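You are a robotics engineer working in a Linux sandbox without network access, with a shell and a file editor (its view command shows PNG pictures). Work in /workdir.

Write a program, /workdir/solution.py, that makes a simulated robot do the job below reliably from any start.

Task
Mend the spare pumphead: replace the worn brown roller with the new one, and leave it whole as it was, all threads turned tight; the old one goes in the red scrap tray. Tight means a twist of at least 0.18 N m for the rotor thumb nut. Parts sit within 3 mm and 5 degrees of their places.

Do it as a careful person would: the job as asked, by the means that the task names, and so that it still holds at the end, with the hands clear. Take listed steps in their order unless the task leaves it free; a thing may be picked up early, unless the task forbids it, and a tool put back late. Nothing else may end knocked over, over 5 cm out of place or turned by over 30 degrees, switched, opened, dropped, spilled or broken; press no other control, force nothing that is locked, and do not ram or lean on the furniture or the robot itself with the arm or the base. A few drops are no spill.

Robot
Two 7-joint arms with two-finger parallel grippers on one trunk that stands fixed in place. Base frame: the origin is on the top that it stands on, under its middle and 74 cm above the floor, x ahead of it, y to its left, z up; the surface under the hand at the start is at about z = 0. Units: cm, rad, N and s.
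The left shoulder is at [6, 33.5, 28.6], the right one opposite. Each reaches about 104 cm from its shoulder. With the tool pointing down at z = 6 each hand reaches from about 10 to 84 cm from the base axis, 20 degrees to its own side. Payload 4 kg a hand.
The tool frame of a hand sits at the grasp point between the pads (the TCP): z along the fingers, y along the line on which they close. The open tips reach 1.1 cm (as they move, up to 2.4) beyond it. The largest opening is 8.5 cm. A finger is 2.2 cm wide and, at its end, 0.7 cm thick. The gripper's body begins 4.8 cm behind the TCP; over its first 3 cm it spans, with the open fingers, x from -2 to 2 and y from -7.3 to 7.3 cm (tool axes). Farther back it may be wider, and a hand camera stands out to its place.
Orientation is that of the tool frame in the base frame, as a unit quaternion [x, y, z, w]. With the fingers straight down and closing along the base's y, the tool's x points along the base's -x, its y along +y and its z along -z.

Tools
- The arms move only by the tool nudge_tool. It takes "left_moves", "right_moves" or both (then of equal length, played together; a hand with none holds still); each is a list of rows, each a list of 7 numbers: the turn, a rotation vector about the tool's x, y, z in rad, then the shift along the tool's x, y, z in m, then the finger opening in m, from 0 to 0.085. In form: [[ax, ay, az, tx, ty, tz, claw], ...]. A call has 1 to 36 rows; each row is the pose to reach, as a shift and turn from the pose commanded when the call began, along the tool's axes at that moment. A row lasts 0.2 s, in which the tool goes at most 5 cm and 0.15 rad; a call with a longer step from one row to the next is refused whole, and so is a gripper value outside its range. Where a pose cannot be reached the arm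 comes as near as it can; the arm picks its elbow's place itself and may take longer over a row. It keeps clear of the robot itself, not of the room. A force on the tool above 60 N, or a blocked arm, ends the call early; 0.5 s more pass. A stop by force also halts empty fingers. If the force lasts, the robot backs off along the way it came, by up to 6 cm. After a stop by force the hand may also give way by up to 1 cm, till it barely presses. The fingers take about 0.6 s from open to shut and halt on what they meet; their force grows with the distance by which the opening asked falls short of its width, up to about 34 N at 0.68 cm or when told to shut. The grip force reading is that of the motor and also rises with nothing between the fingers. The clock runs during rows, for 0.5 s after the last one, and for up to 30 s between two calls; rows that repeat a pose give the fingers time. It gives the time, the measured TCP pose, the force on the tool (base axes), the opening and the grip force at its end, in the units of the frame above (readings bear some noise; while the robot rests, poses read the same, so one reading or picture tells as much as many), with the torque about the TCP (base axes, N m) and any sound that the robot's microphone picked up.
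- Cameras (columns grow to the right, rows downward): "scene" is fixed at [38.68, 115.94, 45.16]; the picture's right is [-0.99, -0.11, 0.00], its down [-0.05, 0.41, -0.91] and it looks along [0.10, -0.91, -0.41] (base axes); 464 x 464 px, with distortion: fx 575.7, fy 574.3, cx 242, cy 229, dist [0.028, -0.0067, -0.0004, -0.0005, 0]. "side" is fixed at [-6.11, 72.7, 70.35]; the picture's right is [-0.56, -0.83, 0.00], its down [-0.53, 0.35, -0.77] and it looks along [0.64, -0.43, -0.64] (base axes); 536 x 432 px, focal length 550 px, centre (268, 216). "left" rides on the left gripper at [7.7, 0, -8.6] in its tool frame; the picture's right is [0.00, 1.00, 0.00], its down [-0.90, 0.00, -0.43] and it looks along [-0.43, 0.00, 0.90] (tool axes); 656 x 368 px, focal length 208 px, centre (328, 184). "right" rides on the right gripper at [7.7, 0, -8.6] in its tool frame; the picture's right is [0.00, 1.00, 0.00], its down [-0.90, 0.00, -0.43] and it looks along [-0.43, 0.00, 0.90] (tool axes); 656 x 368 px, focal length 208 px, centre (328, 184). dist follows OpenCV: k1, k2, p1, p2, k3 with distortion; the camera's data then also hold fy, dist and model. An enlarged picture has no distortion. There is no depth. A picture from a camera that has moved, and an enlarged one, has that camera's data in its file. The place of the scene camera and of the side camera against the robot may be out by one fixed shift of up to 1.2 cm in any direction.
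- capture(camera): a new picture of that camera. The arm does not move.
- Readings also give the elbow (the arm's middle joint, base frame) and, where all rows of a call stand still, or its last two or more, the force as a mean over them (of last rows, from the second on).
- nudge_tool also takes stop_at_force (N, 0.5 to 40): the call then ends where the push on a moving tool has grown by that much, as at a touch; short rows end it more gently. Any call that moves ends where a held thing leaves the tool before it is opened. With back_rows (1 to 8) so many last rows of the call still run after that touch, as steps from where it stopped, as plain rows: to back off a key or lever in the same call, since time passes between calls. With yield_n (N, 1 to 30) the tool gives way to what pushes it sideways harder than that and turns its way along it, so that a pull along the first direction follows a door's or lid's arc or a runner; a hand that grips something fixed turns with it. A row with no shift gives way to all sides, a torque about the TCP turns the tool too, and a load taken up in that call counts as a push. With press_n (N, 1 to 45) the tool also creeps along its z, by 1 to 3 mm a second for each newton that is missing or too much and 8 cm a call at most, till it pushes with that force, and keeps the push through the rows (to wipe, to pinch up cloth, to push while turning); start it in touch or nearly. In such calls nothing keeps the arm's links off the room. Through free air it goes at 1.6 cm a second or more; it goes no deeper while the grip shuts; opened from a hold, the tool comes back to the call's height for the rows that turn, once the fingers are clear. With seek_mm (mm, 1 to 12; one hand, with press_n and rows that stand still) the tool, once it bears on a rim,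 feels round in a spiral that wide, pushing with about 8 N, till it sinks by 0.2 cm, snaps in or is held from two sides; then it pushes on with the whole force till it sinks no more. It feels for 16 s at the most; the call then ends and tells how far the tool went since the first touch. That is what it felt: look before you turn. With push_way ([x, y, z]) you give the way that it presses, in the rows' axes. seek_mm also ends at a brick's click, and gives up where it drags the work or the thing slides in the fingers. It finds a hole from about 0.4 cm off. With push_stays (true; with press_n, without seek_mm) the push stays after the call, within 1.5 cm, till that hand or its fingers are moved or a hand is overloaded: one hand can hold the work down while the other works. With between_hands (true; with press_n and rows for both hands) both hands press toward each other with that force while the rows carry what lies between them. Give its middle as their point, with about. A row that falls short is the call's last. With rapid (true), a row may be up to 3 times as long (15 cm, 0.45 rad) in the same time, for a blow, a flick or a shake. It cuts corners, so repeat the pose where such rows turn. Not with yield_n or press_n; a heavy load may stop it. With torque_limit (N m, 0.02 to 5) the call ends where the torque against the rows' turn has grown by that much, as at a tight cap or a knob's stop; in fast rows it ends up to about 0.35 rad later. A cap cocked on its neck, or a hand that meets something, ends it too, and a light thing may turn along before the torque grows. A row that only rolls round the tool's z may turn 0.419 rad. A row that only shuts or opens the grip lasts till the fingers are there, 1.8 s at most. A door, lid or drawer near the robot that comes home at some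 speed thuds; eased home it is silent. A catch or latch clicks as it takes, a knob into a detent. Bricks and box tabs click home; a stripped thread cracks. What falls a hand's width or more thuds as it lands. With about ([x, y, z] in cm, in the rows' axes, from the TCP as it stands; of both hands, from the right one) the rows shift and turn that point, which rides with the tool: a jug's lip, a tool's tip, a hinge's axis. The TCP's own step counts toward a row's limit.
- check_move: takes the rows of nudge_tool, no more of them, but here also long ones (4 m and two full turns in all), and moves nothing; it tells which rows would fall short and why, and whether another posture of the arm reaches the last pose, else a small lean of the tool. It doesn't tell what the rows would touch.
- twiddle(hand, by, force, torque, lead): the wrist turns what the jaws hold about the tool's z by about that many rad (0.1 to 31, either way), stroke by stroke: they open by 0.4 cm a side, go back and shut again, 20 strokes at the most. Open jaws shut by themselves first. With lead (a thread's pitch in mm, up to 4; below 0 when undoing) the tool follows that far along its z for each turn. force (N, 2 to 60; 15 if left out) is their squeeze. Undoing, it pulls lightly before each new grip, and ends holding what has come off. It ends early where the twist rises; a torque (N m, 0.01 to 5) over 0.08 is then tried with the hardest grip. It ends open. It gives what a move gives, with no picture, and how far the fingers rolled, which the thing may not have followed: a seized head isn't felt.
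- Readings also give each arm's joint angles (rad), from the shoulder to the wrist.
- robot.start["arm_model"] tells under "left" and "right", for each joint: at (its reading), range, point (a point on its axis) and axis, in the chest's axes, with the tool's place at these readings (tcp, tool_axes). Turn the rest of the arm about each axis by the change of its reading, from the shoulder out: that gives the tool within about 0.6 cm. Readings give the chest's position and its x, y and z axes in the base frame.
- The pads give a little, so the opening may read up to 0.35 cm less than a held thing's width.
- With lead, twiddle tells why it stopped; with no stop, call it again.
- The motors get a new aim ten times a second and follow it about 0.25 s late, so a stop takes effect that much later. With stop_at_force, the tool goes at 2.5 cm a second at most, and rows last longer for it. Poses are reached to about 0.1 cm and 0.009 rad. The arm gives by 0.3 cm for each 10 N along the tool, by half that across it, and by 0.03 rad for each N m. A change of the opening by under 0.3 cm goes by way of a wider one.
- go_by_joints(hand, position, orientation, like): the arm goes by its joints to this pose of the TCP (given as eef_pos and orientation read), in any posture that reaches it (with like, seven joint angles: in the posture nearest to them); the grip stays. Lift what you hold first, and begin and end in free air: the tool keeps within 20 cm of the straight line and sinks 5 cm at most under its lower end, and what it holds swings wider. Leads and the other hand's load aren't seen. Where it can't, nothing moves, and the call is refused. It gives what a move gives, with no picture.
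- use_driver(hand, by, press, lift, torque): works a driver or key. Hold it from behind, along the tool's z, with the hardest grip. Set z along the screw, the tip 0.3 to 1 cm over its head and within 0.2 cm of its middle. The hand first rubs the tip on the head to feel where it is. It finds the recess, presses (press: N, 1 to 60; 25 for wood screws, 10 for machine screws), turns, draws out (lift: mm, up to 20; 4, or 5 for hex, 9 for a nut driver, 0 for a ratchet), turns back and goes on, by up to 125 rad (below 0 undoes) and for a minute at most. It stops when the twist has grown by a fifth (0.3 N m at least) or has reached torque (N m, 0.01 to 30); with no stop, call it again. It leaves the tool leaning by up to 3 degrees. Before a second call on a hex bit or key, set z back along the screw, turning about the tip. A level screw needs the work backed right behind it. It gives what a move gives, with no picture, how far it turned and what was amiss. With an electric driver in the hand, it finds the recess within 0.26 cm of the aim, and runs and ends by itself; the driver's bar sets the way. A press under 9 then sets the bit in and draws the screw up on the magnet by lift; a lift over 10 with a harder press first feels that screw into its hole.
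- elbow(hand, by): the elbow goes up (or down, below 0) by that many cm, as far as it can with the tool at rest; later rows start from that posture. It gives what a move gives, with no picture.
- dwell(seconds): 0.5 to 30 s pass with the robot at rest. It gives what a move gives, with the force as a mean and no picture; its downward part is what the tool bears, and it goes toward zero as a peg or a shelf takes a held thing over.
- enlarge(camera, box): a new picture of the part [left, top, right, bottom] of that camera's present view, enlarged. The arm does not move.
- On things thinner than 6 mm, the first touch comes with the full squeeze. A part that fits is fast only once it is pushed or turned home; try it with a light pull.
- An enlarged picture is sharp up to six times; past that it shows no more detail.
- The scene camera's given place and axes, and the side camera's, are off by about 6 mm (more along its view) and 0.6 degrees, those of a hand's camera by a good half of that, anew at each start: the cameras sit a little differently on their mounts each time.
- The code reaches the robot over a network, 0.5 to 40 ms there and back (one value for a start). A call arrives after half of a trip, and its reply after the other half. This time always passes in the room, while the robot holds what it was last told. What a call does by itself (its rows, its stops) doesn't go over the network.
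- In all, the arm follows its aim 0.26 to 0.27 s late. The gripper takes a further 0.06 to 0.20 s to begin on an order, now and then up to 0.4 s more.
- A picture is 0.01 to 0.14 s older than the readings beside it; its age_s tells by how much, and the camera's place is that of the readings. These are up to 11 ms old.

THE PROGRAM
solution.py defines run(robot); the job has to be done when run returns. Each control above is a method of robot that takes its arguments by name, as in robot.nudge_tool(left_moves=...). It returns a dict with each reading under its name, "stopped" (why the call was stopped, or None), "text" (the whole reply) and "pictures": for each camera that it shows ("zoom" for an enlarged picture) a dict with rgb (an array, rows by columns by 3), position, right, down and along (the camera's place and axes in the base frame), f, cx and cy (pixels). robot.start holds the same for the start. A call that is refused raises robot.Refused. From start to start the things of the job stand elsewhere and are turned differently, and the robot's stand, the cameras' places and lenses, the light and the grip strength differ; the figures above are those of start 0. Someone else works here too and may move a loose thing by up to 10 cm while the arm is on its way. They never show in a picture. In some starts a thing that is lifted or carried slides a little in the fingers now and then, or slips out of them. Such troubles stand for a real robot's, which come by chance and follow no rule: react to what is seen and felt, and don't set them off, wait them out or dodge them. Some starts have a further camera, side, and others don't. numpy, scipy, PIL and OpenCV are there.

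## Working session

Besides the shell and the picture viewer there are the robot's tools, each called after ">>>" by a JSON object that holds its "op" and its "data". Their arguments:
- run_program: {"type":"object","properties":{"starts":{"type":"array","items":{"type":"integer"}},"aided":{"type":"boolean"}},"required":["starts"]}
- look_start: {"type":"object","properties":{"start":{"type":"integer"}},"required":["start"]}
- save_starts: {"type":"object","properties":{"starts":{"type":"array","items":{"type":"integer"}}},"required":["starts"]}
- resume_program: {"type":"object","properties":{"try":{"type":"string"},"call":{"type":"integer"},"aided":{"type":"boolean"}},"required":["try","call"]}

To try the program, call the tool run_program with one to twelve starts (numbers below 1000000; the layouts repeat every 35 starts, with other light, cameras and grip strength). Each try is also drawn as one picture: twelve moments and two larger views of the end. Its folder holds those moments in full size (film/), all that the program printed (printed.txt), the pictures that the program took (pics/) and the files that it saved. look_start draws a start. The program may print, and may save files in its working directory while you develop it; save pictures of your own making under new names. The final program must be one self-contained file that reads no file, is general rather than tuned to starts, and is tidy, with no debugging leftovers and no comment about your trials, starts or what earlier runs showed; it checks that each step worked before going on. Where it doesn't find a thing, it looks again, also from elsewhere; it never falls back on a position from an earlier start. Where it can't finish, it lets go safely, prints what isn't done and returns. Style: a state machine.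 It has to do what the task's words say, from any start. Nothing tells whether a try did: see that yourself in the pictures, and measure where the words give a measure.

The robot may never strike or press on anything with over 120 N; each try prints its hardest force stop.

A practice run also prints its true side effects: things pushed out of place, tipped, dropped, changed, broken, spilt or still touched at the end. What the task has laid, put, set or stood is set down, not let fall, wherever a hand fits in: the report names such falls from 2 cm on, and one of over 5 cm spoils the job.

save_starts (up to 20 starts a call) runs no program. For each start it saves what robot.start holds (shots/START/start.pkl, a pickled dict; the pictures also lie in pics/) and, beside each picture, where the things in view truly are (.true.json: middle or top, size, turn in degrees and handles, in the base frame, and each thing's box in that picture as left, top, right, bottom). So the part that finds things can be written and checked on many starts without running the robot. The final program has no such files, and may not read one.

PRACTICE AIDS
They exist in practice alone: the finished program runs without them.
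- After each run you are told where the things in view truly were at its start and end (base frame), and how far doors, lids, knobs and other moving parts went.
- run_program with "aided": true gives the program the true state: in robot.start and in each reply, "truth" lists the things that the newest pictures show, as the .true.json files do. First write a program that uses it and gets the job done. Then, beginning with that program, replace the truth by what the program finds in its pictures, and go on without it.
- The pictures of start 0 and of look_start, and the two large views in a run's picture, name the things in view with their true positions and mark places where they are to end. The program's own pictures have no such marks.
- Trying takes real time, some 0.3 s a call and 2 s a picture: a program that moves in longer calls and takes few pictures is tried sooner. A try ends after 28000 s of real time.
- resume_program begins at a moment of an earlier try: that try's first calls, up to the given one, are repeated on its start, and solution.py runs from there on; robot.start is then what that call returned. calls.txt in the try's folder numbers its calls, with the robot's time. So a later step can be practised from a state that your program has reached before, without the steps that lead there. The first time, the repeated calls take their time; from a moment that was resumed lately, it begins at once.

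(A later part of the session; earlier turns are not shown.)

```bash
cd /workdir; cat src/g_job.py | sed -n 1,330p
```

```text
# ---------------------------------------------------------------- the job

TIGHT = 0.26        # N m, with a margin over the 0.18 that is asked for
APPROACH = 3.0      # how far over its goal a hand stops to look and to slow down
LOOK = 25.0         # the TCP's height for looking round
MAX_PITCH = 0.78
MAX_SETBACKS = 12   # in one step
YAWS = np.arange(24) * np.pi / 12
ASIDE, SCRAP, MOUNT = "set aside", "put in the scrap tray", "mounted"


class Job:
    """The state machine: each state is a method that gives the next one."""

    def __init__(self, robot):
        self.robot = robot
        self.hands = [Hand(robot, side) for side in ("left", "right")]
        self.bench = b = Bench(self.hands)
        self.main = self.hand = self.hands[0]       # the hand that does the job, and the one in use
        self.steps = [(part, ASIDE) for part in (b.cover, b.nut, b.collar, b.disc)] + [(b.worn, SCRAP)]
        self.steps += [(part, MOUNT) for part in (b.new, b.disc, b.collar, b.nut, b.cover)]
        self.hold = None                            # the held part's pose in the hand's frame
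        self.setbacks = 0
        self.failed_yaws = []                       # the hand's yaws at which this step has gone wrong

    @property
    def part(self):
        return self.steps[0][0]

    @property
    def goal(self):
        return self.steps[0][1]

    @property
    def placer(self):
        """The hand that is to put the part where this step wants it."""
        if self.goal == ASIDE:
            return self.hand
        if self.goal == SCRAP and not 21 < apart(self.bench.scrap, self.main.shoulder) < 71:
            return min(self.hands, key=lambda hand: abs(apart(self.bench.scrap, hand.shoulder) - 46))
        return self.main

    def run(self):
        state = self.survey
        while state and self.setbacks < MAX_SETBACKS:
            try:
                state = state()
            except (Trouble, self.robot.Refused) as trouble:
                print(f"{state.__name__}: {trouble}")
                self.setbacks += 1
                state = self.recover
        if state:
            self.give_up()

    # ---- looking round

    def use(self, hand):
        for other in self.hands:
            if other is not hand:
                other.park()
        self.hand = hand

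    def tour(self, stops):
        """Visits these stops (hand, stance), and gives the hand and its view at each."""
        for hand, stance in stops:
            self.use(hand)
            hand.gap = 8.5 if self.hold is None else hand.gap
            if hand.can_reach(stance):
                hand.travel(stance)
                yield hand, self.bench.overview(hand, self.held_posts())

    def views_near(self, xy):
        return self.tour([(self.hand, self.hand.over(xy, LOOK, twist)) for twist in (None, 1.6, -1.6)])

    def views_all_over(self):
        chart, stops = self.bench.chart, []
        inland = chart.grid[::50, ::50][(chart.room(chart.top)[::50, ::50] > 12) & (chart.grid[::50, ::50, 0] > 15)]
        for hand in [self.hand] + [hand for hand in self.hands if hand is not self.hand and self.hold is None]:
            stops += [(hand, hand.lookout)]
            stops += [(hand, hand.over(xy, 30.0, 0.0)) for xy in inland if 20 < apart(xy, hand.shoulder) < 60]
        return self.tour(stops)

    def look_for(self, name, spot, views):
        """Gives what spot finds in one of these views, or else anywhere on the table."""
        found = first_found(spot(*seen) for source in (views, self.views_all_over()) for seen in source)
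        if found is None:
            self.setbacks += 3
            raise Trouble(f"the {name} is nowhere to be seen")
        return found

    def find_tray(self):
        bench = self.bench
        bench.scrap = self.look_for("scrap tray", bench.spot_tray, self.views_near(bench.scrap))

    def check_head(self):
        """Looks whether the pumphead is still where it was, and finds it anew if not."""
        bench = self.bench
        pose = bench.see_head(self.hand, [bench.head], 0.5, self.held_posts())
        if pose is None:
            bench.place_head(self.look_for("pumphead", bench.spot_head, self.views_near(bench.head)))
            raise Trouble("the pumphead was not seen in its place")
        if apart(pose, bench.head) > 0.35 or abs(pose[5] - bench.head[5]) > 0.04:
            bench.place_head(pose)

    def seen_seated(self):
        """Whether the part is seen in its place on the pumphead."""
        part, seat = self.part, self.bench.seat_of(self.part)
        views = [self.hand.look_at(part.middle(seat), part.girth + 2.5)]
        pose, score = self.bench.judge(views, part, search(views, part.outline, [seat], 0.3), [0.1, 0.1, 0.5, 0, 0])
        return score > 0.4 and np.linalg.norm(pose[:3] - seat[:3]) < 0.35

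    # ---- choosing stances

    def choose(self, options):
        """Of options (cost, hand, stance), the stance that is cheap, has room round it and is in reach."""
        balls = hand_balls(2 * self.part.radius + ROOM)
        posts, ranked = self.bench.obstacles(but=self.part) + self.bench.robot_posts(), []
        for cost, hand, stance in options:
            stance = hand.unwound(stance)
            if hand.spans(stance):
                twist = hand.polar(stance)[3]
                cost += 2 * max(abs(twist) - 1.9, 0) + 0.2 * abs(twist - hand.twist) + crowding(stance, balls, posts)
                cost += sum(5 * np.exp(-(wrap(stance[3] - yaw) / 0.6) ** 2) for yaw in self.failed_yaws)
                ranked.append((cost, hand, stance))
        ranked.sort(key=lambda option: option[0])
        for hand in dict.fromkeys(option[1] for option in ranked):
            self.use(hand)
            for stance in [option[2] for option in ranked if option[1] is hand][:30]:
                if hand.can_reach(stance):
                    return stance
        raise Trouble(f"the hand finds no way to the place of the {self.part.name}")

    def grip_stance(self, yaw, pitch):
        """The stance that takes the part by its drum, as deep as the things round it allow."""
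        part, axes = self.part, hand_axes(yaw, pitch)
        axis = axes_of(part.pose)[:, 2]
        back = part.grip - (part.low + part.high) / 2 - 0.3 * (tilt_of(part.pose) > LEANING)
        off_foot = 0.8 * abs(axis @ axes[:, 0]) * (part.foot > part.radius)
        stance = np.array([*(part.middle(part.pose) + back * axes[:, 2] + off_foot * axis), yaw, pitch])
        if not part.mounted:
            balls = np.vstack([hand_balls(part.width(axis @ axes) + room) for room in (0.0, ROOM)])
            stance[2] = max(stance[2], lowest(stance, balls, self.bench.solids(but=part)) + 0.1 + 0.4 * abs(pitch))
        return stance

    def mounted_grips(self):
        """The grips (cost, stance) for taking the part off the pumphead."""
        bench, part = self.bench, self.part
        if part in (bench.worn, bench.new):
            ways = [(0.0, np.pi), (0.5, 0.0)]
        else:
            ways = [(0.0, yaw) for yaw in YAWS[::4 if part.holes else 1]]
        return [(cost, self.grip_stance(part.pose[5] + yaw, 0.0)) for cost, yaw in ways]

    def loose_grips(self):
        """The grips (cost, stance) for a part however it rests; those cost least that let it be stood up."""
        part, grips = self.part, []
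        axis, upright = axes_of(part.pose)[:, 2], tilt_of(part.pose) < 0.05
        yaws = part.pose[5] + YAWS[::4 if part.holes else 1] if upright else bearing(axis) + YAWS
        for yaw in yaws:
            for pitch in (0.0, 0.2, -0.2, 0.4, -0.4, 0.6, -0.6, MAX_PITCH, -MAX_PITCH):
                axes = hand_axes(yaw, pitch)
                x, y, z = held = axis @ axes
                by_ends = abs(y) > 0.95
                skew = 0.0 if by_ends else abs(y) * (part.radius + ROOM / 2)
                if skew > 0.45 or part.width(held) + ROOM > 8.5:
                    continue
                stance = self.grip_stance(yaw, pitch)
                bite = tip_reach(part.width(held)) - (stance[:3] - part.middle(part.pose)) @ axes[:, 2]
                bite += part.radius / 2 if by_ends else abs(z) * (part.high - part.low) / 2
                lean = np.pi if by_ends else np.arctan2(abs(x), abs(z) if part.even else z)
                if bite > 0.0:
                    cost = 5 * (lean > 0.06) + 8 * max(lean - MAX_PITCH, 0) + 3 * abs(pitch)
                    grips.append((cost + 8 * max(0.8 - bite, 0) + 6 * skew, stance))
        return grips

    def carry_stance(self, foot, yaw):
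        """The stance with this yaw that stands the held part as upright as it can, with its foot at a place."""
        pitch = float(np.clip(-self.hold[4], -MAX_PITCH, MAX_PITCH))
        return np.array([*(foot - hand_axes(yaw, pitch) @ self.hold[:3]), yaw, pitch])

    def mount_yaws(self, seat):
        """The hand's yaws for mounting the held part, each with a cost."""
        bench, part = self.bench, self.part
        as_it_was = seat[5] - self.hold[5]
        if part is bench.new:
            return [(0.0, seat[5] + np.pi), (0.5, seat[5])]
        if part is bench.disc:
            return [(4.0 * abs(k), as_it_was + k * THIRD) for k in (-1, 0, 1)]
        if part is bench.nut:
            return [(2 * (MAX_TWIST - twist), self.hand.over(seat, TRAVEL, twist)[3]) for twist in (2.4, 2.0, 1.5)]
        return [(6.0 * abs(wrap(yaw)), as_it_was + yaw) for yaw in YAWS]

    # ---- holding a part

    def take_hold(self):
        """Notes how the part sits in the fingers, which centre it and square it up."""
        hand, part = self.hand, self.part
        axes = hand.axes.T @ axes_of(part.pose)
        if part.even and axes[2, 2] < 0:
            axes = axes * [1, -1, -1]
        self.hold = pose_from(np.zeros(3), axes)
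        if abs(axes[1, 2]) < 0.7:
            self.hold[3] = 0.0
        self.hold[:3] = (part.middle(part.pose) - hand.place) @ hand.axes * [1, 0, 1] - part.middle(self.hold)

    def holding(self):
        if self.hold is None or self.hand.gap > 0:
            return False
        return abs(self.hand.opening - self.part.width(axes_of(self.hold)[:, 2])) < 0.45

    def expect_hold(self):
        if not self.holding():
            raise Trouble(f"the {self.part.name} is not in the fingers")

    def held_pose(self):
        return pose_from(self.hand.place + self.hand.axes @ self.hold[:3], self.hand.axes @ axes_of(self.hold))

    def held_posts(self):
        return [] if self.hold is None else widened(self.part.posts(self.held_pose())[-1:], 0.3)

    def held_balls(self):
        shell = placed(self.part.shell(), self.hold)
        return np.vstack([hand_balls(self.hand.opening), np.column_stack([shell, np.zeros(len(shell))])])

    def check_hold(self):
        """Looks how the part sits in the fingers: as it was taken, or slid, or slid and tipped."""
        part, hold, best_score = self.part, self.hold, 0.5
        views = [self.hand.look_at(part.middle(self.held_pose()), part.girth + 2.2).ride_with_hand()]
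        for slide, tip in ((0.0, 0.0), (0.8, 0.0), (0.8, 0.45)):
            trials = []
            for pitch in np.arange(-tip, tip + 0.01, 0.15):
                trial = pose_from(hold[:3], turn([0, pitch, 0]) @ axes_of(hold))
                trial[:3] += part.middle(hold) - part.middle(trial)
                trials += [trial - [0, 0, drop, 0, 0, 0] for drop in np.arange(0, slide + 0.01, 0.4)]
            start = search(views, part.outline, trials, max(slide, 0.2))
            pose, score = self.bench.judge(views, part, start, [0.6, 0.2, 0.03 + slide, 0, 0.005 + tip / 2])
            if score > best_score:
                self.hold, best_score = pose, score + 0.08

    def glide(self, stance):
        """Carries the part to over a stance, keeping low all the way, so that it has never far to fall."""
        hand, balls, posts = self.hand, self.held_balls(), self.bench.obstacles(but=self.part)
        way = np.array([hand.stance, *hand.way([raised(stance, hand.stance[2] - stance[2])], 2.4)])
        least = [max(lowest(step, balls, posts, 1.5) + 1.2, lowest(step, balls, []) + 3.2) for step in way]
        steps_apart = np.abs(np.arange(len(way)) - np.arange(len(way))[:, None])
        way[:, 2] = (least - 2.5 * np.maximum(steps_apart - 1, 0)).max(1)
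        hand.go(*way, pace=3.6)
        hand.raise_elbow()

    def let_go(self):
        hand = self.hand
        self.part.pose, self.hold = self.held_pose(), None
        hand.set_fingers(hand.opening + ROOM)
        hand.feel(APPROACH + 1.0, 0.5, 10)

    def hover(self, xy):
        """Carries the part over a place, with the hand turned so that it has room below."""
        hand = self.hand
        self.glide(self.choose([(0.0, hand, self.carry_stance(at(xy, 0.2), hand.stance[3] + yaw)) for yaw in YAWS]))

    def set_down(self):
        """Lowers the part till it touches, and lets go."""
        hand, part, chart = self.hand, self.part, self.bench.chart
        ground = lowest(hand.stance, self.held_balls(), self.bench.solids(but=part))
        touched = hand.feel(ground + 0.9 - hand.place[2], 0.5, 4) or hand.feel(-1.9, 0.12, 3)
        self.expect_hold()
        if not touched or hand.place[2] > ground + 1.2:
            chart.bare &= chart.distances(self.held_pose()) > 3
            raise Trouble(f"the {part.name} did not touch down where the surface should be")
        self.let_go()

    # ---- states: getting ready

    def survey(self):
        """Finds the pumphead and the scrap tray from high up, and picks the arm that reaches them best."""
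        bench = self.bench
        for hand in self.hands:
            hand.travel(hand.lookout)
        views = [(hand, bench.overview(hand)) for hand in self.hands]
        bench.head = self.look_for("pumphead", bench.spot_head, views)
        bench.scrap = self.look_for("scrap tray", bench.spot_tray, views)
        for part in (bench.cover, bench.nut, bench.collar, bench.disc):
            bench.set_mounted(part, pose_at((0, 0), part.seat))

        def strain(hand):
            head, tray = (apart(xy, hand.shoulder) for xy in (bench.head, bench.scrap))
            return 0.02 * abs(head - 45) + sum(weight * (max(27 - d, 0) + 2 * max(d - 66, 0))
                                               for weight, d in ((5, head), (2, tray)))

        self.main = min(self.hands, key=strain)
        return self.calibrate

    def calibrate(self):
        """Looks at the pumphead from several sides, which tells its place and how the camera sits."""
        bench, hand = self.bench, self.main
        self.use(hand)
        side, views, poses = np.sign(hand.twist) or 1.0, [], []
        for z, twist in ((27, 2.0), (27, 0.0), (27, -2.0), (17, -2.0), (17, 0.0)):
            hand.travel(hand.over(bench.head, z, side * twist))
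            if z > LOOK:
                bench.spares = first_found([bench.spares, bench.spot_tray(hand, bench.overview(hand), GREEN)])
            view = hand.look_at(bench.head[:3] + 4 * UP, 9.5)
            pose = search([view], whole_outline, [bench.head + [0, 0, 0, 0, 0, a] for a in (-0.06, 0, 0.06)], 2.5)
            pose, share = fit([view], whole_outline, pose, [1, 1, 1, 0.01, 0.01, 0.1], slack=0.4)
            if share > 0.5:
                views.append(view)
                poses.append(pose)
        if len(views) < 4 or max(apart(pose, poses[0]) for pose in poses) > 2.5:
            raise Trouble("the pumphead is not seen where it was")
        head, hand.trim = fit_mount(views, whole_outline, poses)
        bench.place_head(head)
        self.find_tray()
        bench.new.pose = self.look_for("new roller", partial(bench.spot_part, part=bench.new), self.views_near(head))
        hand.calibrated = True
        return self.next_step

    def next_step(self):
        if not self.steps:
            return self.finish
        if self.part.pose is None:
            return self.find_worn
        return self.reach_mounted if self.part.mounted else self.reach_loose

    def step_done(self):
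        print(f"{self.part.name}: {self.goal}")
        self.steps.pop(0)
        self.setbacks, self.failed_yaws = 0, []
        return self.next_step

    def find_worn(self):
```

```bash
cd /workdir; cat src/g_job.py | sed -n 331,630p; cat src/z_dev.py
```

```text
        """Tells by its colour on which pin the worn roller sits."""
        bench, hand = self.bench, self.main
        self.use(hand)
        hand.travel(hand.over(bench.head, TRAVEL, 1.5 * (-1) ** self.setbacks if self.setbacks else None))
        views = [hand.look_at(bench.head[:3] + 5 * UP, 5.0)]
        top = circle(0.7, bench.worn.high)[:, :3]
        brown = [bench.share_of(BROWN, views, placed(placed(top, home), bench.head)) for home in bench.pins]
        if max(brown) < np.median(brown) + 0.25:
            raise Trouble("no roller looks brown")
        bench.new.home = bench.pins[np.argmax(brown)]
        bench.set_mounted(bench.worn, bench.new.home)
        return self.next_step

    def find_pins(self):
        """Measures how the disc's holes, and so the pins, are turned."""
        bench, disc = self.bench, self.bench.disc
        views = [self.hand.look_at(disc.middle(disc.pose), 4.5)]
        pose, score = bench.judge(views, disc, disc.pose, [0.2, 0.2, 0.1, 0, 0])
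        if score < 0.55:
            self.hand.travel(self.hand.over(bench.head, TRAVEL, 1.5 * (-1) ** self.setbacks))
            raise Trouble("the disc's holes are not to be made out")
        yaw = pose[5] - bench.head[5]
        bench.set_mounted(disc, pose_at((0, 0), disc.seat, yaw))
        bench.pins = [pose_at(PIN_CIRCLE * heading(a), bench.worn.seat, a) for a in yaw + THIRD * np.arange(3)]

    # ---- states: taking a part

    def reach_mounted(self):
        """Brings the open fingers over a part that sits on the pumphead, and takes it."""
        bench, part, hand = self.bench, self.part, self.main
        self.use(hand)
        hand.gap = 2 * part.radius + ROOM
        hand.travel(hand.over(bench.head, TRAVEL))
        self.check_head()
        bench.overview(hand)
        if part is bench.disc and not bench.pins:
            self.find_pins()
        stance = self.choose([(cost, hand, stance) for cost, stance in self.mounted_grips()])
        hand.travel(stance)
        hand.settle(raised(stance, APPROACH + 1.0))
        part.mounted = False
        return self.unscrew if part is bench.nut else self.grip(stance)

    def reach_loose(self):
        """Brings a hand over a loose part, looking twice on the way down, and takes it."""
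        bench, part = self.bench, self.part
        stance = self.choose([(cost + 7 * (hand is not self.placer), hand, stance)
                              for cost, stance in self.loose_grips() for hand in self.hands])
        hand = self.hand
        width = part.width(axes_of(part.pose)[:, 2] @ hand_axes(*stance[3:]))
        hand.gap = min(width + ROOM + 1.0 * (not hand.calibrated), 8.5)
        hand.travel(raised(stance, APPROACH))
        for reach in (2.0, 1.0):
            pose = part.pose if bench.by_head(part, part.pose) else bench.see_part(hand, part, [[part.pose]], reach)
            if pose is None and not self.setbacks:
                return self.hunt
            part.pose = first_found([pose, part.pose])
            stance = self.grip_stance(*stance[3:])
            hand.settle(raised(stance, APPROACH))
        return self.grip(stance)

    def grip(self, stance):
        """Goes down to a stance and shuts the fingers; round a thin part that leans, as deep as they go."""
        hand, part = self.hand, self.part
        self.failed_yaws.append(stance[3])
        touched = hand.feel(stance[2] - hand.place[2], 0.4, 6)
        if touched and hand.place[2] > stance[2] + 0.5:
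            raise Trouble(f"the fingers met something over the {part.name}")
        if not touched and part.high < 1.0 and tilt_of(part.pose) > LEANING:
            hand.set_fingers(hand.gap - ROOM / 2)
            hand.feel(-0.6, 0.08, 3)
        hand.set_fingers(0.0)
        self.take_hold()
        self.expect_hold()
        self.failed_yaws.pop()
        return self.lift

    def turn_nut(self, way, torque):
        """One spell of turning the nut, begun with the open fingers upright and centred on the shaft."""
        hand, nut = self.hand, self.bench.nut
        z = np.clip(hand.place[2], nut.seat + nut.grip - 0.1, nut.entry + nut.grip - 0.3)
        stance = hand.over(self.bench.head, z, 1.2 * way)
        stance[:2] = self.bench.head[:2]
        hand.settle(stance)
        return hand.twiddle(by=31 * way, lead=1.0 * way, force=25, torque=torque)

    def unscrew(self):
        hand, nut = self.hand, self.bench.nut
        hand.feel(nut.seat + nut.grip - hand.place[2], 0.4, 6)
        for _ in range(6):
            stopped = self.turn_nut(-1, 0.6)
            if hand.gap == 0:
                nut.pose = pose_at(self.bench.head, hand.place[2] - nut.grip)
                self.take_hold()
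                self.expect_hold()
                return self.lift
            if stopped:
                raise Trouble(f"the nut does not come off ({stopped})")
        raise Trouble("the nut does not come off")

    def lift(self):
        """Draws the part straight up, off whatever it sits on, as long as it comes freely."""
        bench, part, pose = self.bench, self.part, self.held_pose()
        rise = max(part.entry + 1.0 - pose[2], 1.0) if apart(pose, bench.head) < 3.0 else 1.0
        stuck = self.hand.feel(rise, 0.4, 20)
        self.expect_hold()
        if stuck:
            self.let_go()
            if part is bench.nut:
                bench.set_mounted(part)
            raise Trouble(f"the {part.name} is stuck")
        if self.hand is not self.placer:
            return self.set_aside
        return {ASIDE: self.set_aside, SCRAP: self.scrap, MOUNT: self.bring}[self.goal]

    # ---- states: putting a part

    def set_aside(self):
        """Stands the part on the table, to stay there for a while or to be gripped anew."""
        self.hover(self.bench.free_spot(self.part, {self.hand, self.placer, self.main}))
        self.set_down()
        return self.inspect

    def scrap(self):
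        bench = self.bench
        self.hover(bench.scrap)
        if bench.red_round(self.hand, self.held_pose(), 3.0, self.held_posts()) < 0.8:
            self.find_tray()
            raise Trouble("the scrap tray is not under the roller")
        self.set_down()
        return self.inspect

    def inspect(self):
        """Looks how the part that was let go has come to rest."""
        bench, part = self.bench, self.part
        pose = bench.see_part(self.hand, part, bench.resting_poses(part, part.middle(part.pose)), 1.5)
        if pose is None:
            return self.hunt
        part.pose = pose
        return self.found

    def found(self):
        """The part has been seen at rest: that may be all that the step asks for."""
        bench, part, pose = self.bench, self.part, self.part.pose
        if part.home is not None and bench.is_seated(part, pose):
            bench.set_mounted(part)
            done = self.goal == MOUNT and part.even
        elif self.goal == SCRAP:
            done = bench.red_round(self.hand, part.middle(pose), 2.0, widened(part.posts(pose), 0.2)) > 0.75
        else:
            done = self.goal == ASIDE and tilt_of(pose) < LEANING and pose[2] < 0.25 and not bench.by_head(part, pose)
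        self.setbacks += not done
        return self.step_done if done else self.next_step

    def bring(self):
        """Carries the part over its place on the pumphead, and lowers it to just short of touching."""
        bench, part, hand = self.bench, self.part, self.hand
        most_tilt = 0.06 if self.setbacks < 6 else 0.3
        if tilt_of(self.hold) > most_tilt:
            return self.set_aside
        seat = bench.seat_of(part)
        stance = self.choose([(cost, hand, self.carry_stance(seat[:3], yaw)) for cost, yaw in self.mount_yaws(seat)])
        self.glide(stance)
        self.check_head()
        self.check_hold()
        if tilt_of(self.hold) > most_tilt:
            return self.set_aside
        seat, yaw = bench.seat_of(part), stance[3]
        if part.holes:
            yaw += wrap(seat[5] - self.hold[5] - yaw, THIRD)
        ready = self.carry_stance(at(seat, part.entry + 0.5), yaw)
        hand.go(raised(ready, hand.place[2] - ready[2]))
        self.failed_yaws.append(yaw)
        touched = hand.feel(ready[2] - hand.place[2], 0.5, 4)
        self.expect_hold()
        if touched:
            raise Trouble(f"the {part.name} met something on its way down")
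        hand.settle(ready)
        return self.start_thread if part is bench.nut else self.push_home

    def push_home(self):
        """Lowers the part onto its pin, shaft or rim, feeling for it where it does not go on at once."""
        bench, part, hand = self.bench, self.part, self.hand

        def is_home():
            self.expect_hold()
            return "snap" in hand.sounds if part is bench.cover else self.held_pose()[2] < part.seat + 0.22

        hand.sounds = ""
        hand.feel(part.seat - part.entry - 0.9, 0.12, 3)
        for width_mm in (3, 5):
            if not is_home():
                hand.seek(width_mm, 15 if part is bench.cover else 8)
        if not is_home() or apart(self.held_pose(), bench.seat_of(part)) > 0.8:
            raise Trouble(f"the {part.name} does not go home")
        self.let_go()
        if not self.seen_seated():
            return self.hunt
        bench.set_mounted(part)
        return self.step_done

    def start_thread(self):
        """Turns the nut on the shaft under a light push, and pulls to feel whether the thread has caught."""
        hand, nut = self.hand, self.bench.nut
        touched = hand.feel(-1.2, 0.12, 3)
        self.expect_hold()
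        if not touched:
            raise Trouble("the nut missed the shaft")
        place, axes = hand.aim
        middle = self.held_pose()[:3]
        turns = [turn(-a * UP) for a in np.linspace(0, hand.twist + MAX_TWIST, 37)[1:]]
        hand.play([(middle + t @ (place - middle), t @ axes) for t in turns], press_n=4, torque_limit=0.15)
        caught = hand.feel(0.45, 0.05, 4)
        self.expect_hold()
        if not caught:
            raise Trouble("the nut's thread has not caught")
        self.hold = None
        hand.set_fingers(hand.opening + ROOM)
        self.bench.set_mounted(nut)
        return self.tighten

    def tighten(self):
        for _ in range(6):
            stopped = self.turn_nut(1, TIGHT)
            if "torque asked" in stopped:
                self.hand.feel(APPROACH + 1.0, 0.5, 10)
                if not self.seen_seated():
                    raise Trouble("the nut is tight but not down on the collar")
                return self.step_done
            if stopped:
                raise Trouble(f"the nut does not turn on ({stopped})")
        raise Trouble("the nut does not get tight")

    # ---- states: when things are not as they should be, and the end

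    def recover(self):
        """Goes on from what the fingers hold, or backs off upward and looks for the part."""
        hand, part = self.hand, self.part
        if not self.main.calibrated:
            return self.survey
        hand.set_fingers(hand.gap)
        if self.holding():
            return self.lift
        if self.hold is not None:
            part.pose, self.hold = self.held_pose(), None
        if hand.gap == 0 and hand.opening > 0.3:
            hand.set_fingers(hand.opening + ROOM)
        if hand.place[2] < TRAVEL - 1:
            hand.feel(TRAVEL - hand.place[2], 0.5, 20)
        return self.next_step if part.mounted or part.pose is None else self.hunt

    def hunt(self):
        """Looks for a part that is not where it should be: round its last place first, then everywhere."""
        bench, part = self.bench, self.part
        spot = partial(bench.spot_part, part=part)
        pose = first_found(spot(*seen) for seen in self.views_near(part.pose))
        if pose is None or bench.by_head(part, pose):
            near = first_found([pose, part.pose])
            pose = first_found([self.comb(bench.head if bench.by_head(part, near, 14.0) else near), pose])
        part.pose = self.look_for(part.name, spot, []) if pose is None else pose
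        return self.found

    def comb(self, centre):
        """Looks from three sides for the part among the things round a place."""
        hand, part, views = self.hand, self.part, []
        z, side = max(18.0, 15.0 + part.high), np.sign(hand.twist) or 1.0
        for twist in (2.0, 0.0, -2.0):
            hand.travel(hand.over(centre, z, side * twist))
            views.append(hand.look_at(at(centre, 3.0), 10.5 + part.girth))
        if apart(centre, self.bench.head) < 1.0:
            self.check_head()
        return self.bench.comb(views, part, centre)

    def finish(self):
        print("The pumphead is mended.")
        with suppress(Trouble, self.robot.Refused):
            self.hand.travel(self.hand.lookout)

    def give_up(self):
        """Says what is left to do, sets down what is held, and takes the hand away."""
        hand = self.hand
        for part, goal in self.steps:
            print(f"Not done: the {part.name} is not {goal}.")
        with suppress(Trouble, self.robot.Refused):
            if self.holding():
                hand.feel(APPROACH, 0.5, 20)
                self.hover(self.bench.free_spot(self.part, [hand]))
        with suppress(Trouble, self.robot.Refused):
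            if self.holding():
                hand.feel(-hand.place[2], 0.5, 4)
            hand.set_fingers(hand.opening + ROOM)
            hand.travel(hand.lookout)


def run(robot):
    Job(robot).run()


# ======== development wrapper (not part of the final program)
import pickle as _pickle, time as _time, traceback as _tb
_DRILL = __DRILL__      # chance of an injected drop near the head, per carry
class _Rec:
    def __init__(s, robot):
        s.r, s.Refused, s.start, s.f, s.n, s.now, s.truth = robot, robot.Refused, robot.start, open('log.pkl', 'wb'), 0, 0.0, {}
        s.rng = np.random.default_rng(int(abs(sum(robot.start['left_joint angles'])) * 1000) + __SEED__); s.drop = None; s.dropped = {}
        s.save('start', {}, robot.start)
    def save(s, name, kw, r):
        q = dict(r)
        if 'pictures' in q: q['pictures'] = {k: dict(p, rgb=cv2.imencode('.png', np.asarray(p['rgb']))[1]) for k, p in q['pictures'].items()}
        _pickle.dump((name, kw, q), s.f); s.f.flush(); s.now = r.get('time', s.now); s.n += 1
        for t in r.get('truth') or []:
            if 'centre' in t: s.truth[t['name']] = t
    def inject(s, kw):
        job = s.job; hand = job.hand; key = hand.side + '_moves'; rows = kw[key]
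        pts = [hand.aim[0] + hand.aim[1] @ TOOL_AXES @ np.array(r[3:6]) * 100 for r in rows]
        d = np.array([apart(p, job.bench.head) for p in pts])
        ks = [k for k in range(1, len(rows)) if (d[k] - s.drop) * (d[k - 1] - s.drop) <= 0]
        if not ks: return None
        k = max(ks[0] - 1, 0); s.drop = None; w = min(hand.opening + 1.2, 8.5) / 100
        new = rows[:k] + [rows[min(j, len(rows) - 1)][:6] + [w] for j in range(k, k + 4)]
        new += [new[-1][:6] + [w]] * 2 + [new[-1][:6] + [0.0]] * 4
        r = dict(s.r.nudge_tool(**{key: new})); r['stopped'] = 'DRILL: the held thing left the tool'
        return r
    def __getattr__(s, name):
        def call(**kw):
            try: r = (name == 'nudge_tool' and s.drop is not None and s.inject(kw)) or getattr(s.r, name)(**kw)
            except s.Refused as e:
                s.save(name, kw, {'refused': str(e)}); raise
            s.save(name, kw, r)
            if name in ('twiddle', 'elbow') or (name == 'nudge_tool' and (r['stopped'] or 'press_n' in kw or r.get('heard'))):
                side = kw.get('hand') or ('left' if 'left_moves' in kw else 'right')
                _note(' ', name, {k: v for k, v in kw.items() if 'moves' not in k and k not in ('hand', 'push_way')}, r[side + '_eef_pos'], 'F', r[side + '_ft_force'], 'w', r[side + '_gripper_width'], 'j7', r[side + '_joint angles'][6], r.get('fingers rolled', ''), r.get('heard', ''), (r['stopped'] or '').replace('the force on the tool changed by as much as was asked', 'touch').split('; the commanded')[0][:170])
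            return r
        return call
_REC = []
_NAMES = {'cover': 'clear rotor cover', 'thumb nut': 'rotor thumb nut', 'collar': 'brass collar', 'disc': 'rotor disc', 'worn roller': 'worn brown roller', 'new roller': 'new roller'}
def _fmt(x):
    if isinstance(x, np.ndarray): return np.array2string(x, precision=2, suppress_small=True, max_line_width=200)
    if isinstance(x, (float, np.floating)): return f'{x:.2f}'
    if isinstance(x, tuple): return ' '.join(map(_fmt, x))
    return str(x)
def _note(*a):
    with open('notes.txt', 'a') as f: print(f'{_REC[0].n:4d} {_REC[0].now:6.1f}', *map(_fmt, a), file=f)
def _true(part):
    t = _REC[0].truth.get(_NAMES[part.name])
    return ('true', t['centre'], 'tilt', t.get('tilt')) if t else ''
def _trace(cls, name, show):
    f = getattr(cls, name)
    def g(self, *a, **k):
        r = f(self, *a, **k); show(self, a, r); return r
    g.__name__ = name; setattr(cls, name, g)
def _state(name):
    f = getattr(Job, name)
    def g(self):
        _note('==', name, self.part.name if self.steps else '', self.hand.side, *((self.part.middle(self.part.pose), 'tilt', np.degrees(tilt_of(self.part.pose)), _true(self.part)) if name == 'found' else ()))
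        try: return f(self)
        except Exception as e:
            _note('!!', repr(e)[:300]); raise
    g.__name__ = name; setattr(Job, name, g)
for _n in 'survey calibrate find_worn reach_mounted reach_loose unscrew lift set_aside scrap inspect found bring push_home start_thread tighten hunt recover finish give_up'.split():
    _state(_n)
_glide = Job.glide
def _glide_drill(self, stance):
    rec = _REC[0]; key = len(self.steps)
    if rec.dropped.get(key, 0) < 1 and rec.rng.random() < _DRILL:
        rec.drop = rec.rng.uniform(0.8, 9.5); rec.dropped[key] = 1; _note('   drill at', rec.drop)
    try: _glide(self, stance)
    finally: rec.drop = None
Job.glide = _glide_drill
_comb = Bench.comb
def _comb_saved(self, views, part, centre):
    rec = _REC[0]; t0 = _time.process_time()
    state = dict(n=rec.n, part=part.name, centre=centre, head=self.head, pins=self.pins, scrap=self.scrap, spares=self.spares, parts=[(p.pose, p.mounted, p.home) for p in self.parts],
                 views=[{k: v for k, v in vars(view).items() if k not in ('slopes', 'level', 'hues', 'brightness')} | {'png': cv2.imencode('.png', np.clip(np.exp(view.level) - 11.5, 0, 255).astype(np.uint8))[1]} for view in views], truth=rec.truth.get(_NAMES[part.name]))
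    _pickle.dump(state, open(f'comb_{rec.n}.pkl', 'wb'))
    rec.quiet = True; r = _comb(self, views, part, centre); rec.quiet = False
    _note('   comb', part.name, r, 'mid', None if r is None else part.middle(r), _true(part), 'cpu', _time.process_time() - t0)
    return r
Bench.comb = _comb_saved
_trace(Bench, 'judge', lambda s, a, r: vars(_REC[0]).get('quiet') or _note('   judge', a[1].name, r))
_trace(Bench, 'see_head', lambda s, a, r: _note('   head', r if r is None or s.head is None else r - s.head))
_trace(Bench, 'place_head', lambda s, a, r: _note('   place_head', s.head, [np.round(h.trim, 3).tolist() for h in s.hands if h.trim.any()]))
_trace(Bench, 'spot_tray', lambda s, a, r: _note('   tray', r))
_trace(Bench, 'red_round', lambda s, a, r: _note('   red', r))
_trace(Job, 'choose', lambda s, a, r: _note('   choose', s.hand.side, r, 'polar', s.hand.polar(r)[[0, 3]], 'of', len(a[0])))
_trace(Job, 'check_hold', lambda s, a, r: _note('   hold', s.hold, 'w', s.hand.opening))
_trace(Job, 'seen_seated', lambda s, a, r: _note('   seated', r))
def run(robot):
    t0 = _time.time(); rec = _Rec(robot); _REC.append(rec)
    try:
        rec.job = job = Job(rec)
        if __NUTLESS__: job.steps = job.steps[:-2]
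        job.run()
    except Exception: _note(_tb.format_exc()); _tb.print_exc()
    print('real', round(_time.time() - t0), 'cpu', round(_time.process_time()))
```

```bash
cd /workdir; cat dev.py t12.py t22.py t23.py t24.py t19.py t20.py; nproc; ls /tmp/calib.pkl
```

```text
import pickle, glob, numpy as np, cv2, sys, types, time
from mont import mont
def build(parts='abcdefgh'):
    return ''.join(open(f).read() for f in sorted(glob.glob('/workdir/src/*.py')) if f.split('/')[-1][0] in parts)
def handof(r, side, trim=np.zeros(6), cast=np.zeros(2)):
    if side+'_eef_pos' not in r:
        c=list(r['pictures'].values())[0]; M=np.array([[0,1,0],[-.9026,0,-.4305],[-.4305,0,.9026]]).T
        R=np.array([c[k] for k in('right','down','along')]).T@M.T
        return types.SimpleNamespace(place=np.array(c['position'])-R@[7.7,0,-8.6],axes=R@TOOL_AXES,opening=8.5,trim=trim,cast=cast,mounts=[[-7.68,0,8.55]])
    return types.SimpleNamespace(place=np.array(r[side+'_eef_pos'],float), axes=Rotation.from_quat(r[side+'_orientation']).as_matrix()@TOOL_AXES, opening=r[side+'_gripper_width'], trim=trim, cast=cast,mounts=[[-7.68,0,8.55]])
def rgb_of(view): return np.clip(np.exp(view.level)-12+.5,0,255).astype(np.uint8)
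def draw(view, outline, pose, posts=(), k=2, crop=True, im=None, col=(255,0,255), text=None):
    if im is None: im=cv2.resize(rgb_of(view),None,fx=k,fy=k,interpolation=cv2.INTER_CUBIC)
    p,n=visible_outline(view,outline,pose,posts)
    for u,v in view.project(placed(p,pose)):
        cv2.circle(im,(int(((u+.5)*k-.5)*8),int(((v+.5)*k-.5)*8)),10,col,-1,cv2.LINE_AA,3)
    if crop: h,w=im.shape[:2]; im=im[:,(w-h)//2:(w+h)//2].copy()
    if text: cv2.putText(im,text,(4,26),0,0.9,(255,255,0),2)
    return im
def tru(r,name):
    for t in r.get('truth',[]):
        if t['name']==name and 'centre' in t: return t
exec(build())
np.set_printoptions(suppress=True, precision=3, linewidth=170)
def log(run):
    out=[]
    with open(f'/workdir/runs/{run}/log.pkl','rb') as f:
        while True:
            try: out.append(pickle.load(f))
            except Exception: return out
def dec(p): return dict(p, rgb=cv2.imdecode(p['rgb'], cv2.IMREAD_UNCHANGED))
from dev import *
import re
def trim_of(run):
    for l in open(f'runs/{run}/notes.txt'):
        if 'place_head' in l: return np.array(eval(l[l.index('[['):])[0])
def view_at(run,n,L=None):
    L=L or log(run)
    r=L[n-1][2]; name,kw,_=L[n-1]
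    side=kw['camera']; k=n-1
    while side+'_eef_pos' not in L[k][2]: k-=1
    return View(dec(list(r['pictures'].values())[0]),handof(L[k][2],side,trim_of(run)))
if __name__=='__main__':
    run='017_start35'; L=log(run); cover=make_parts()[0]; ims=[]
    v=view_at(run,248,L).ride_with_hand()
    ims.append(draw(v,cover.outline,np.array([-0.03,0.02,-9.64,0,0,-1.83]),k=1)); ims.append(draw(v,cover.outline,np.array([1.11,0.03,-9.73,0,-.14,-1.83]),k=1))
    ims.append(draw(view_at(run,239,L),cover.outline,np.array([62.02,32.67,0,0,0,0]),k=1))
    ims.append(draw(view_at(run,229,L),cover.outline,np.array([62.02,32.67,0,0,0,0]),k=1))
    print([i.shape for i in ims])
    mont(ims,'view/a.png',2,700)
from t12 import *
def story(run,lo,hi,name):
    L=log(run)
    for l in open(f'runs/{run}/notes.txt'):
        w=l.split()
        if w and w[0].isdigit() and lo<=int(w[0])<=hi and not(w[2]=='=='):
            r=L[int(w[0])-1][2]; t=tru(r,name); h=tru(r,'spare pumphead')
            print(l.rstrip()[:150].replace('nudge_tool ','').replace('stopped in row','row'),'|',t and (t['centre'],t['tilt'],t['yaw']),h and h['centre'][:2])
if __name__=='__main__': story(sys.argv[1],int(sys.argv[2]),int(sys.argv[3]),sys.argv[4])
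from t12 import *
import os
out={}
for run in sorted(os.listdir('runs')):
    if run[:3] not in sys.argv[1:]: continue
    L=log(run); lines=open(f'runs/{run}/notes.txt').read().splitlines(); head=None; start=None; sets=[]
    for l in lines:
        w=l.split()
        if head is None and w[2]=='head' and 'None' not in l: head=np.array(l[l.index('[')+1:l.index(']')].split(),float)
        if w[2]=='==' and w[3]=='calibrate': start=int(w[0])
        if start and (w[2] in('place_head','!!')):
            V=[]
            for i in range(start,int(w[0])):
                if L[i][0]=='enlarge':
                    side=L[i][1]['camera']; k=i
                    while side+'_eef_pos' not in L[k][2]: k-=1
                    v=View(dec(L[i][2]['pictures']['zoom']),handof(L[k][2],side)); v.level=v.level.astype(np.float16); V.append(vars(v))
            sets.append(V); start=None
            if w[2]=='place_head': break
    out[run]=(pose_at(head,0,head[5]),sets,tru(L[0][2],'spare pumphead'))
pickle.dump(out,open('/tmp/calib.pkl','wb')); print(len(out))
from t12 import *
def mk(g):
    v=View.__new__(View); vars(v).update(g); v.level=v.level.astype(np.float32); return v
C=pickle.load(open('/tmp/calib.pkl','rb'))
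if __name__=='__main__':
  for run,(head,sets,t) in C.items():
    for V in sets:
        V=[mk(g) for g in V]; P=[];S=[]
        for view in V:
            pose = search([view], whole_outline, [head + [0, 0, 0, 0, 0, a] for a in (-0.06, 0, 0.06)], 2.5)
            pose, share = fit([view], whole_outline, pose, [1, 1, 1, 0.01, 0.01, 0.1], slack=0.4); P.append(pose);S.append(share)
        ok=[i for i in range(len(V)) if S[i]>.5]
        h,trim=fit_mount([V[i] for i in ok],whole_outline,[P[i] for i in ok]); S2=[]
        for v in V: v.trim=trim; S2.append(fit([v],whole_outline,h,[1e-3,1e-3,0,0,0,0],slack=.08)[1])
        print(run[4:].ljust(8),'share',np.round(S,2),'z',np.round([p[2] for p in P],2),'trim',np.round(trim[:3],2),'after',np.round(S2,2))
from t11 import *
import os
cv2.setNumThreads(1)
from multiprocessing import Pool
H={'cover':4.55,'thumb nut':.85,'collar':.6,'disc':.3,'new roller':1.2,'worn roller':1.2}
def one(f):
    S,V,b,part=combviews(f); R=[]; j=b.judge; b.judge=lambda *a:R.append(j(*a)) or R[-1]
    t0=time.process_time(); r=b.comb(V,part,S['centre']); t=S['truth']
    R.sort(key=lambda x:-x[1]); c=lambda p:placed(H[part.name]*UP,p)
    right=[s for p,s in R if np.linalg.norm(c(p)-t['centre'])<.5]; wrong=[s for p,s in R if np.linalg.norm(c(p)-t['centre'])>=.5]
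    return f"{f[14:-4]:16s} {part.name:12s} true d {apart(t['centre'],b.head):4.1f} z {t['centre'][2]:4.1f} tilt {t['tilt']:3d} | right {max(right+[0]):.2f} wrong {max(wrong+[0]):.2f} | best err {np.linalg.norm(c(R[0][0])-t['centre']):5.2f} tilt {np.degrees(tilt_of(R[0][0])):4.0f} cpu {time.process_time()-t0:.0f}"
if __name__=='__main__':
    F=[];seen=set()
    for f in sorted(glob.glob('runs/0*/comb_*.pkl'),key=lambda f:(f.split('/')[1],int(f.split('_')[-1][:-4]))):
        S=pickle.load(open(f,'rb')); t=S['truth']
        if t is None or apart(t['centre'],S['centre'])>12 or t['centre'][2]<0 or f[5:8] not in sys.argv[1:]: continue
        key=(f.split('/')[1],S['part'],tuple(np.round(np.array(t['centre'])/2)))
        if key not in seen: seen.add(key); F.append(f)
    print(len(F),flush=True)
    with Pool(2) as p:
        for l in p.imap(one,F): print(l,flush=True)
from t11 import *
ims=[]
for f in sys.argv[1:]:
    S,V,b,p=combviews(f'runs/{f}.pkl'); ims+=[sq(rgb_of(v)) for v in V]; print(S['truth'],b.head,S['centre'])
mont(ims,'view/a.png',3,400)
2
/tmp/calib.pkl
```

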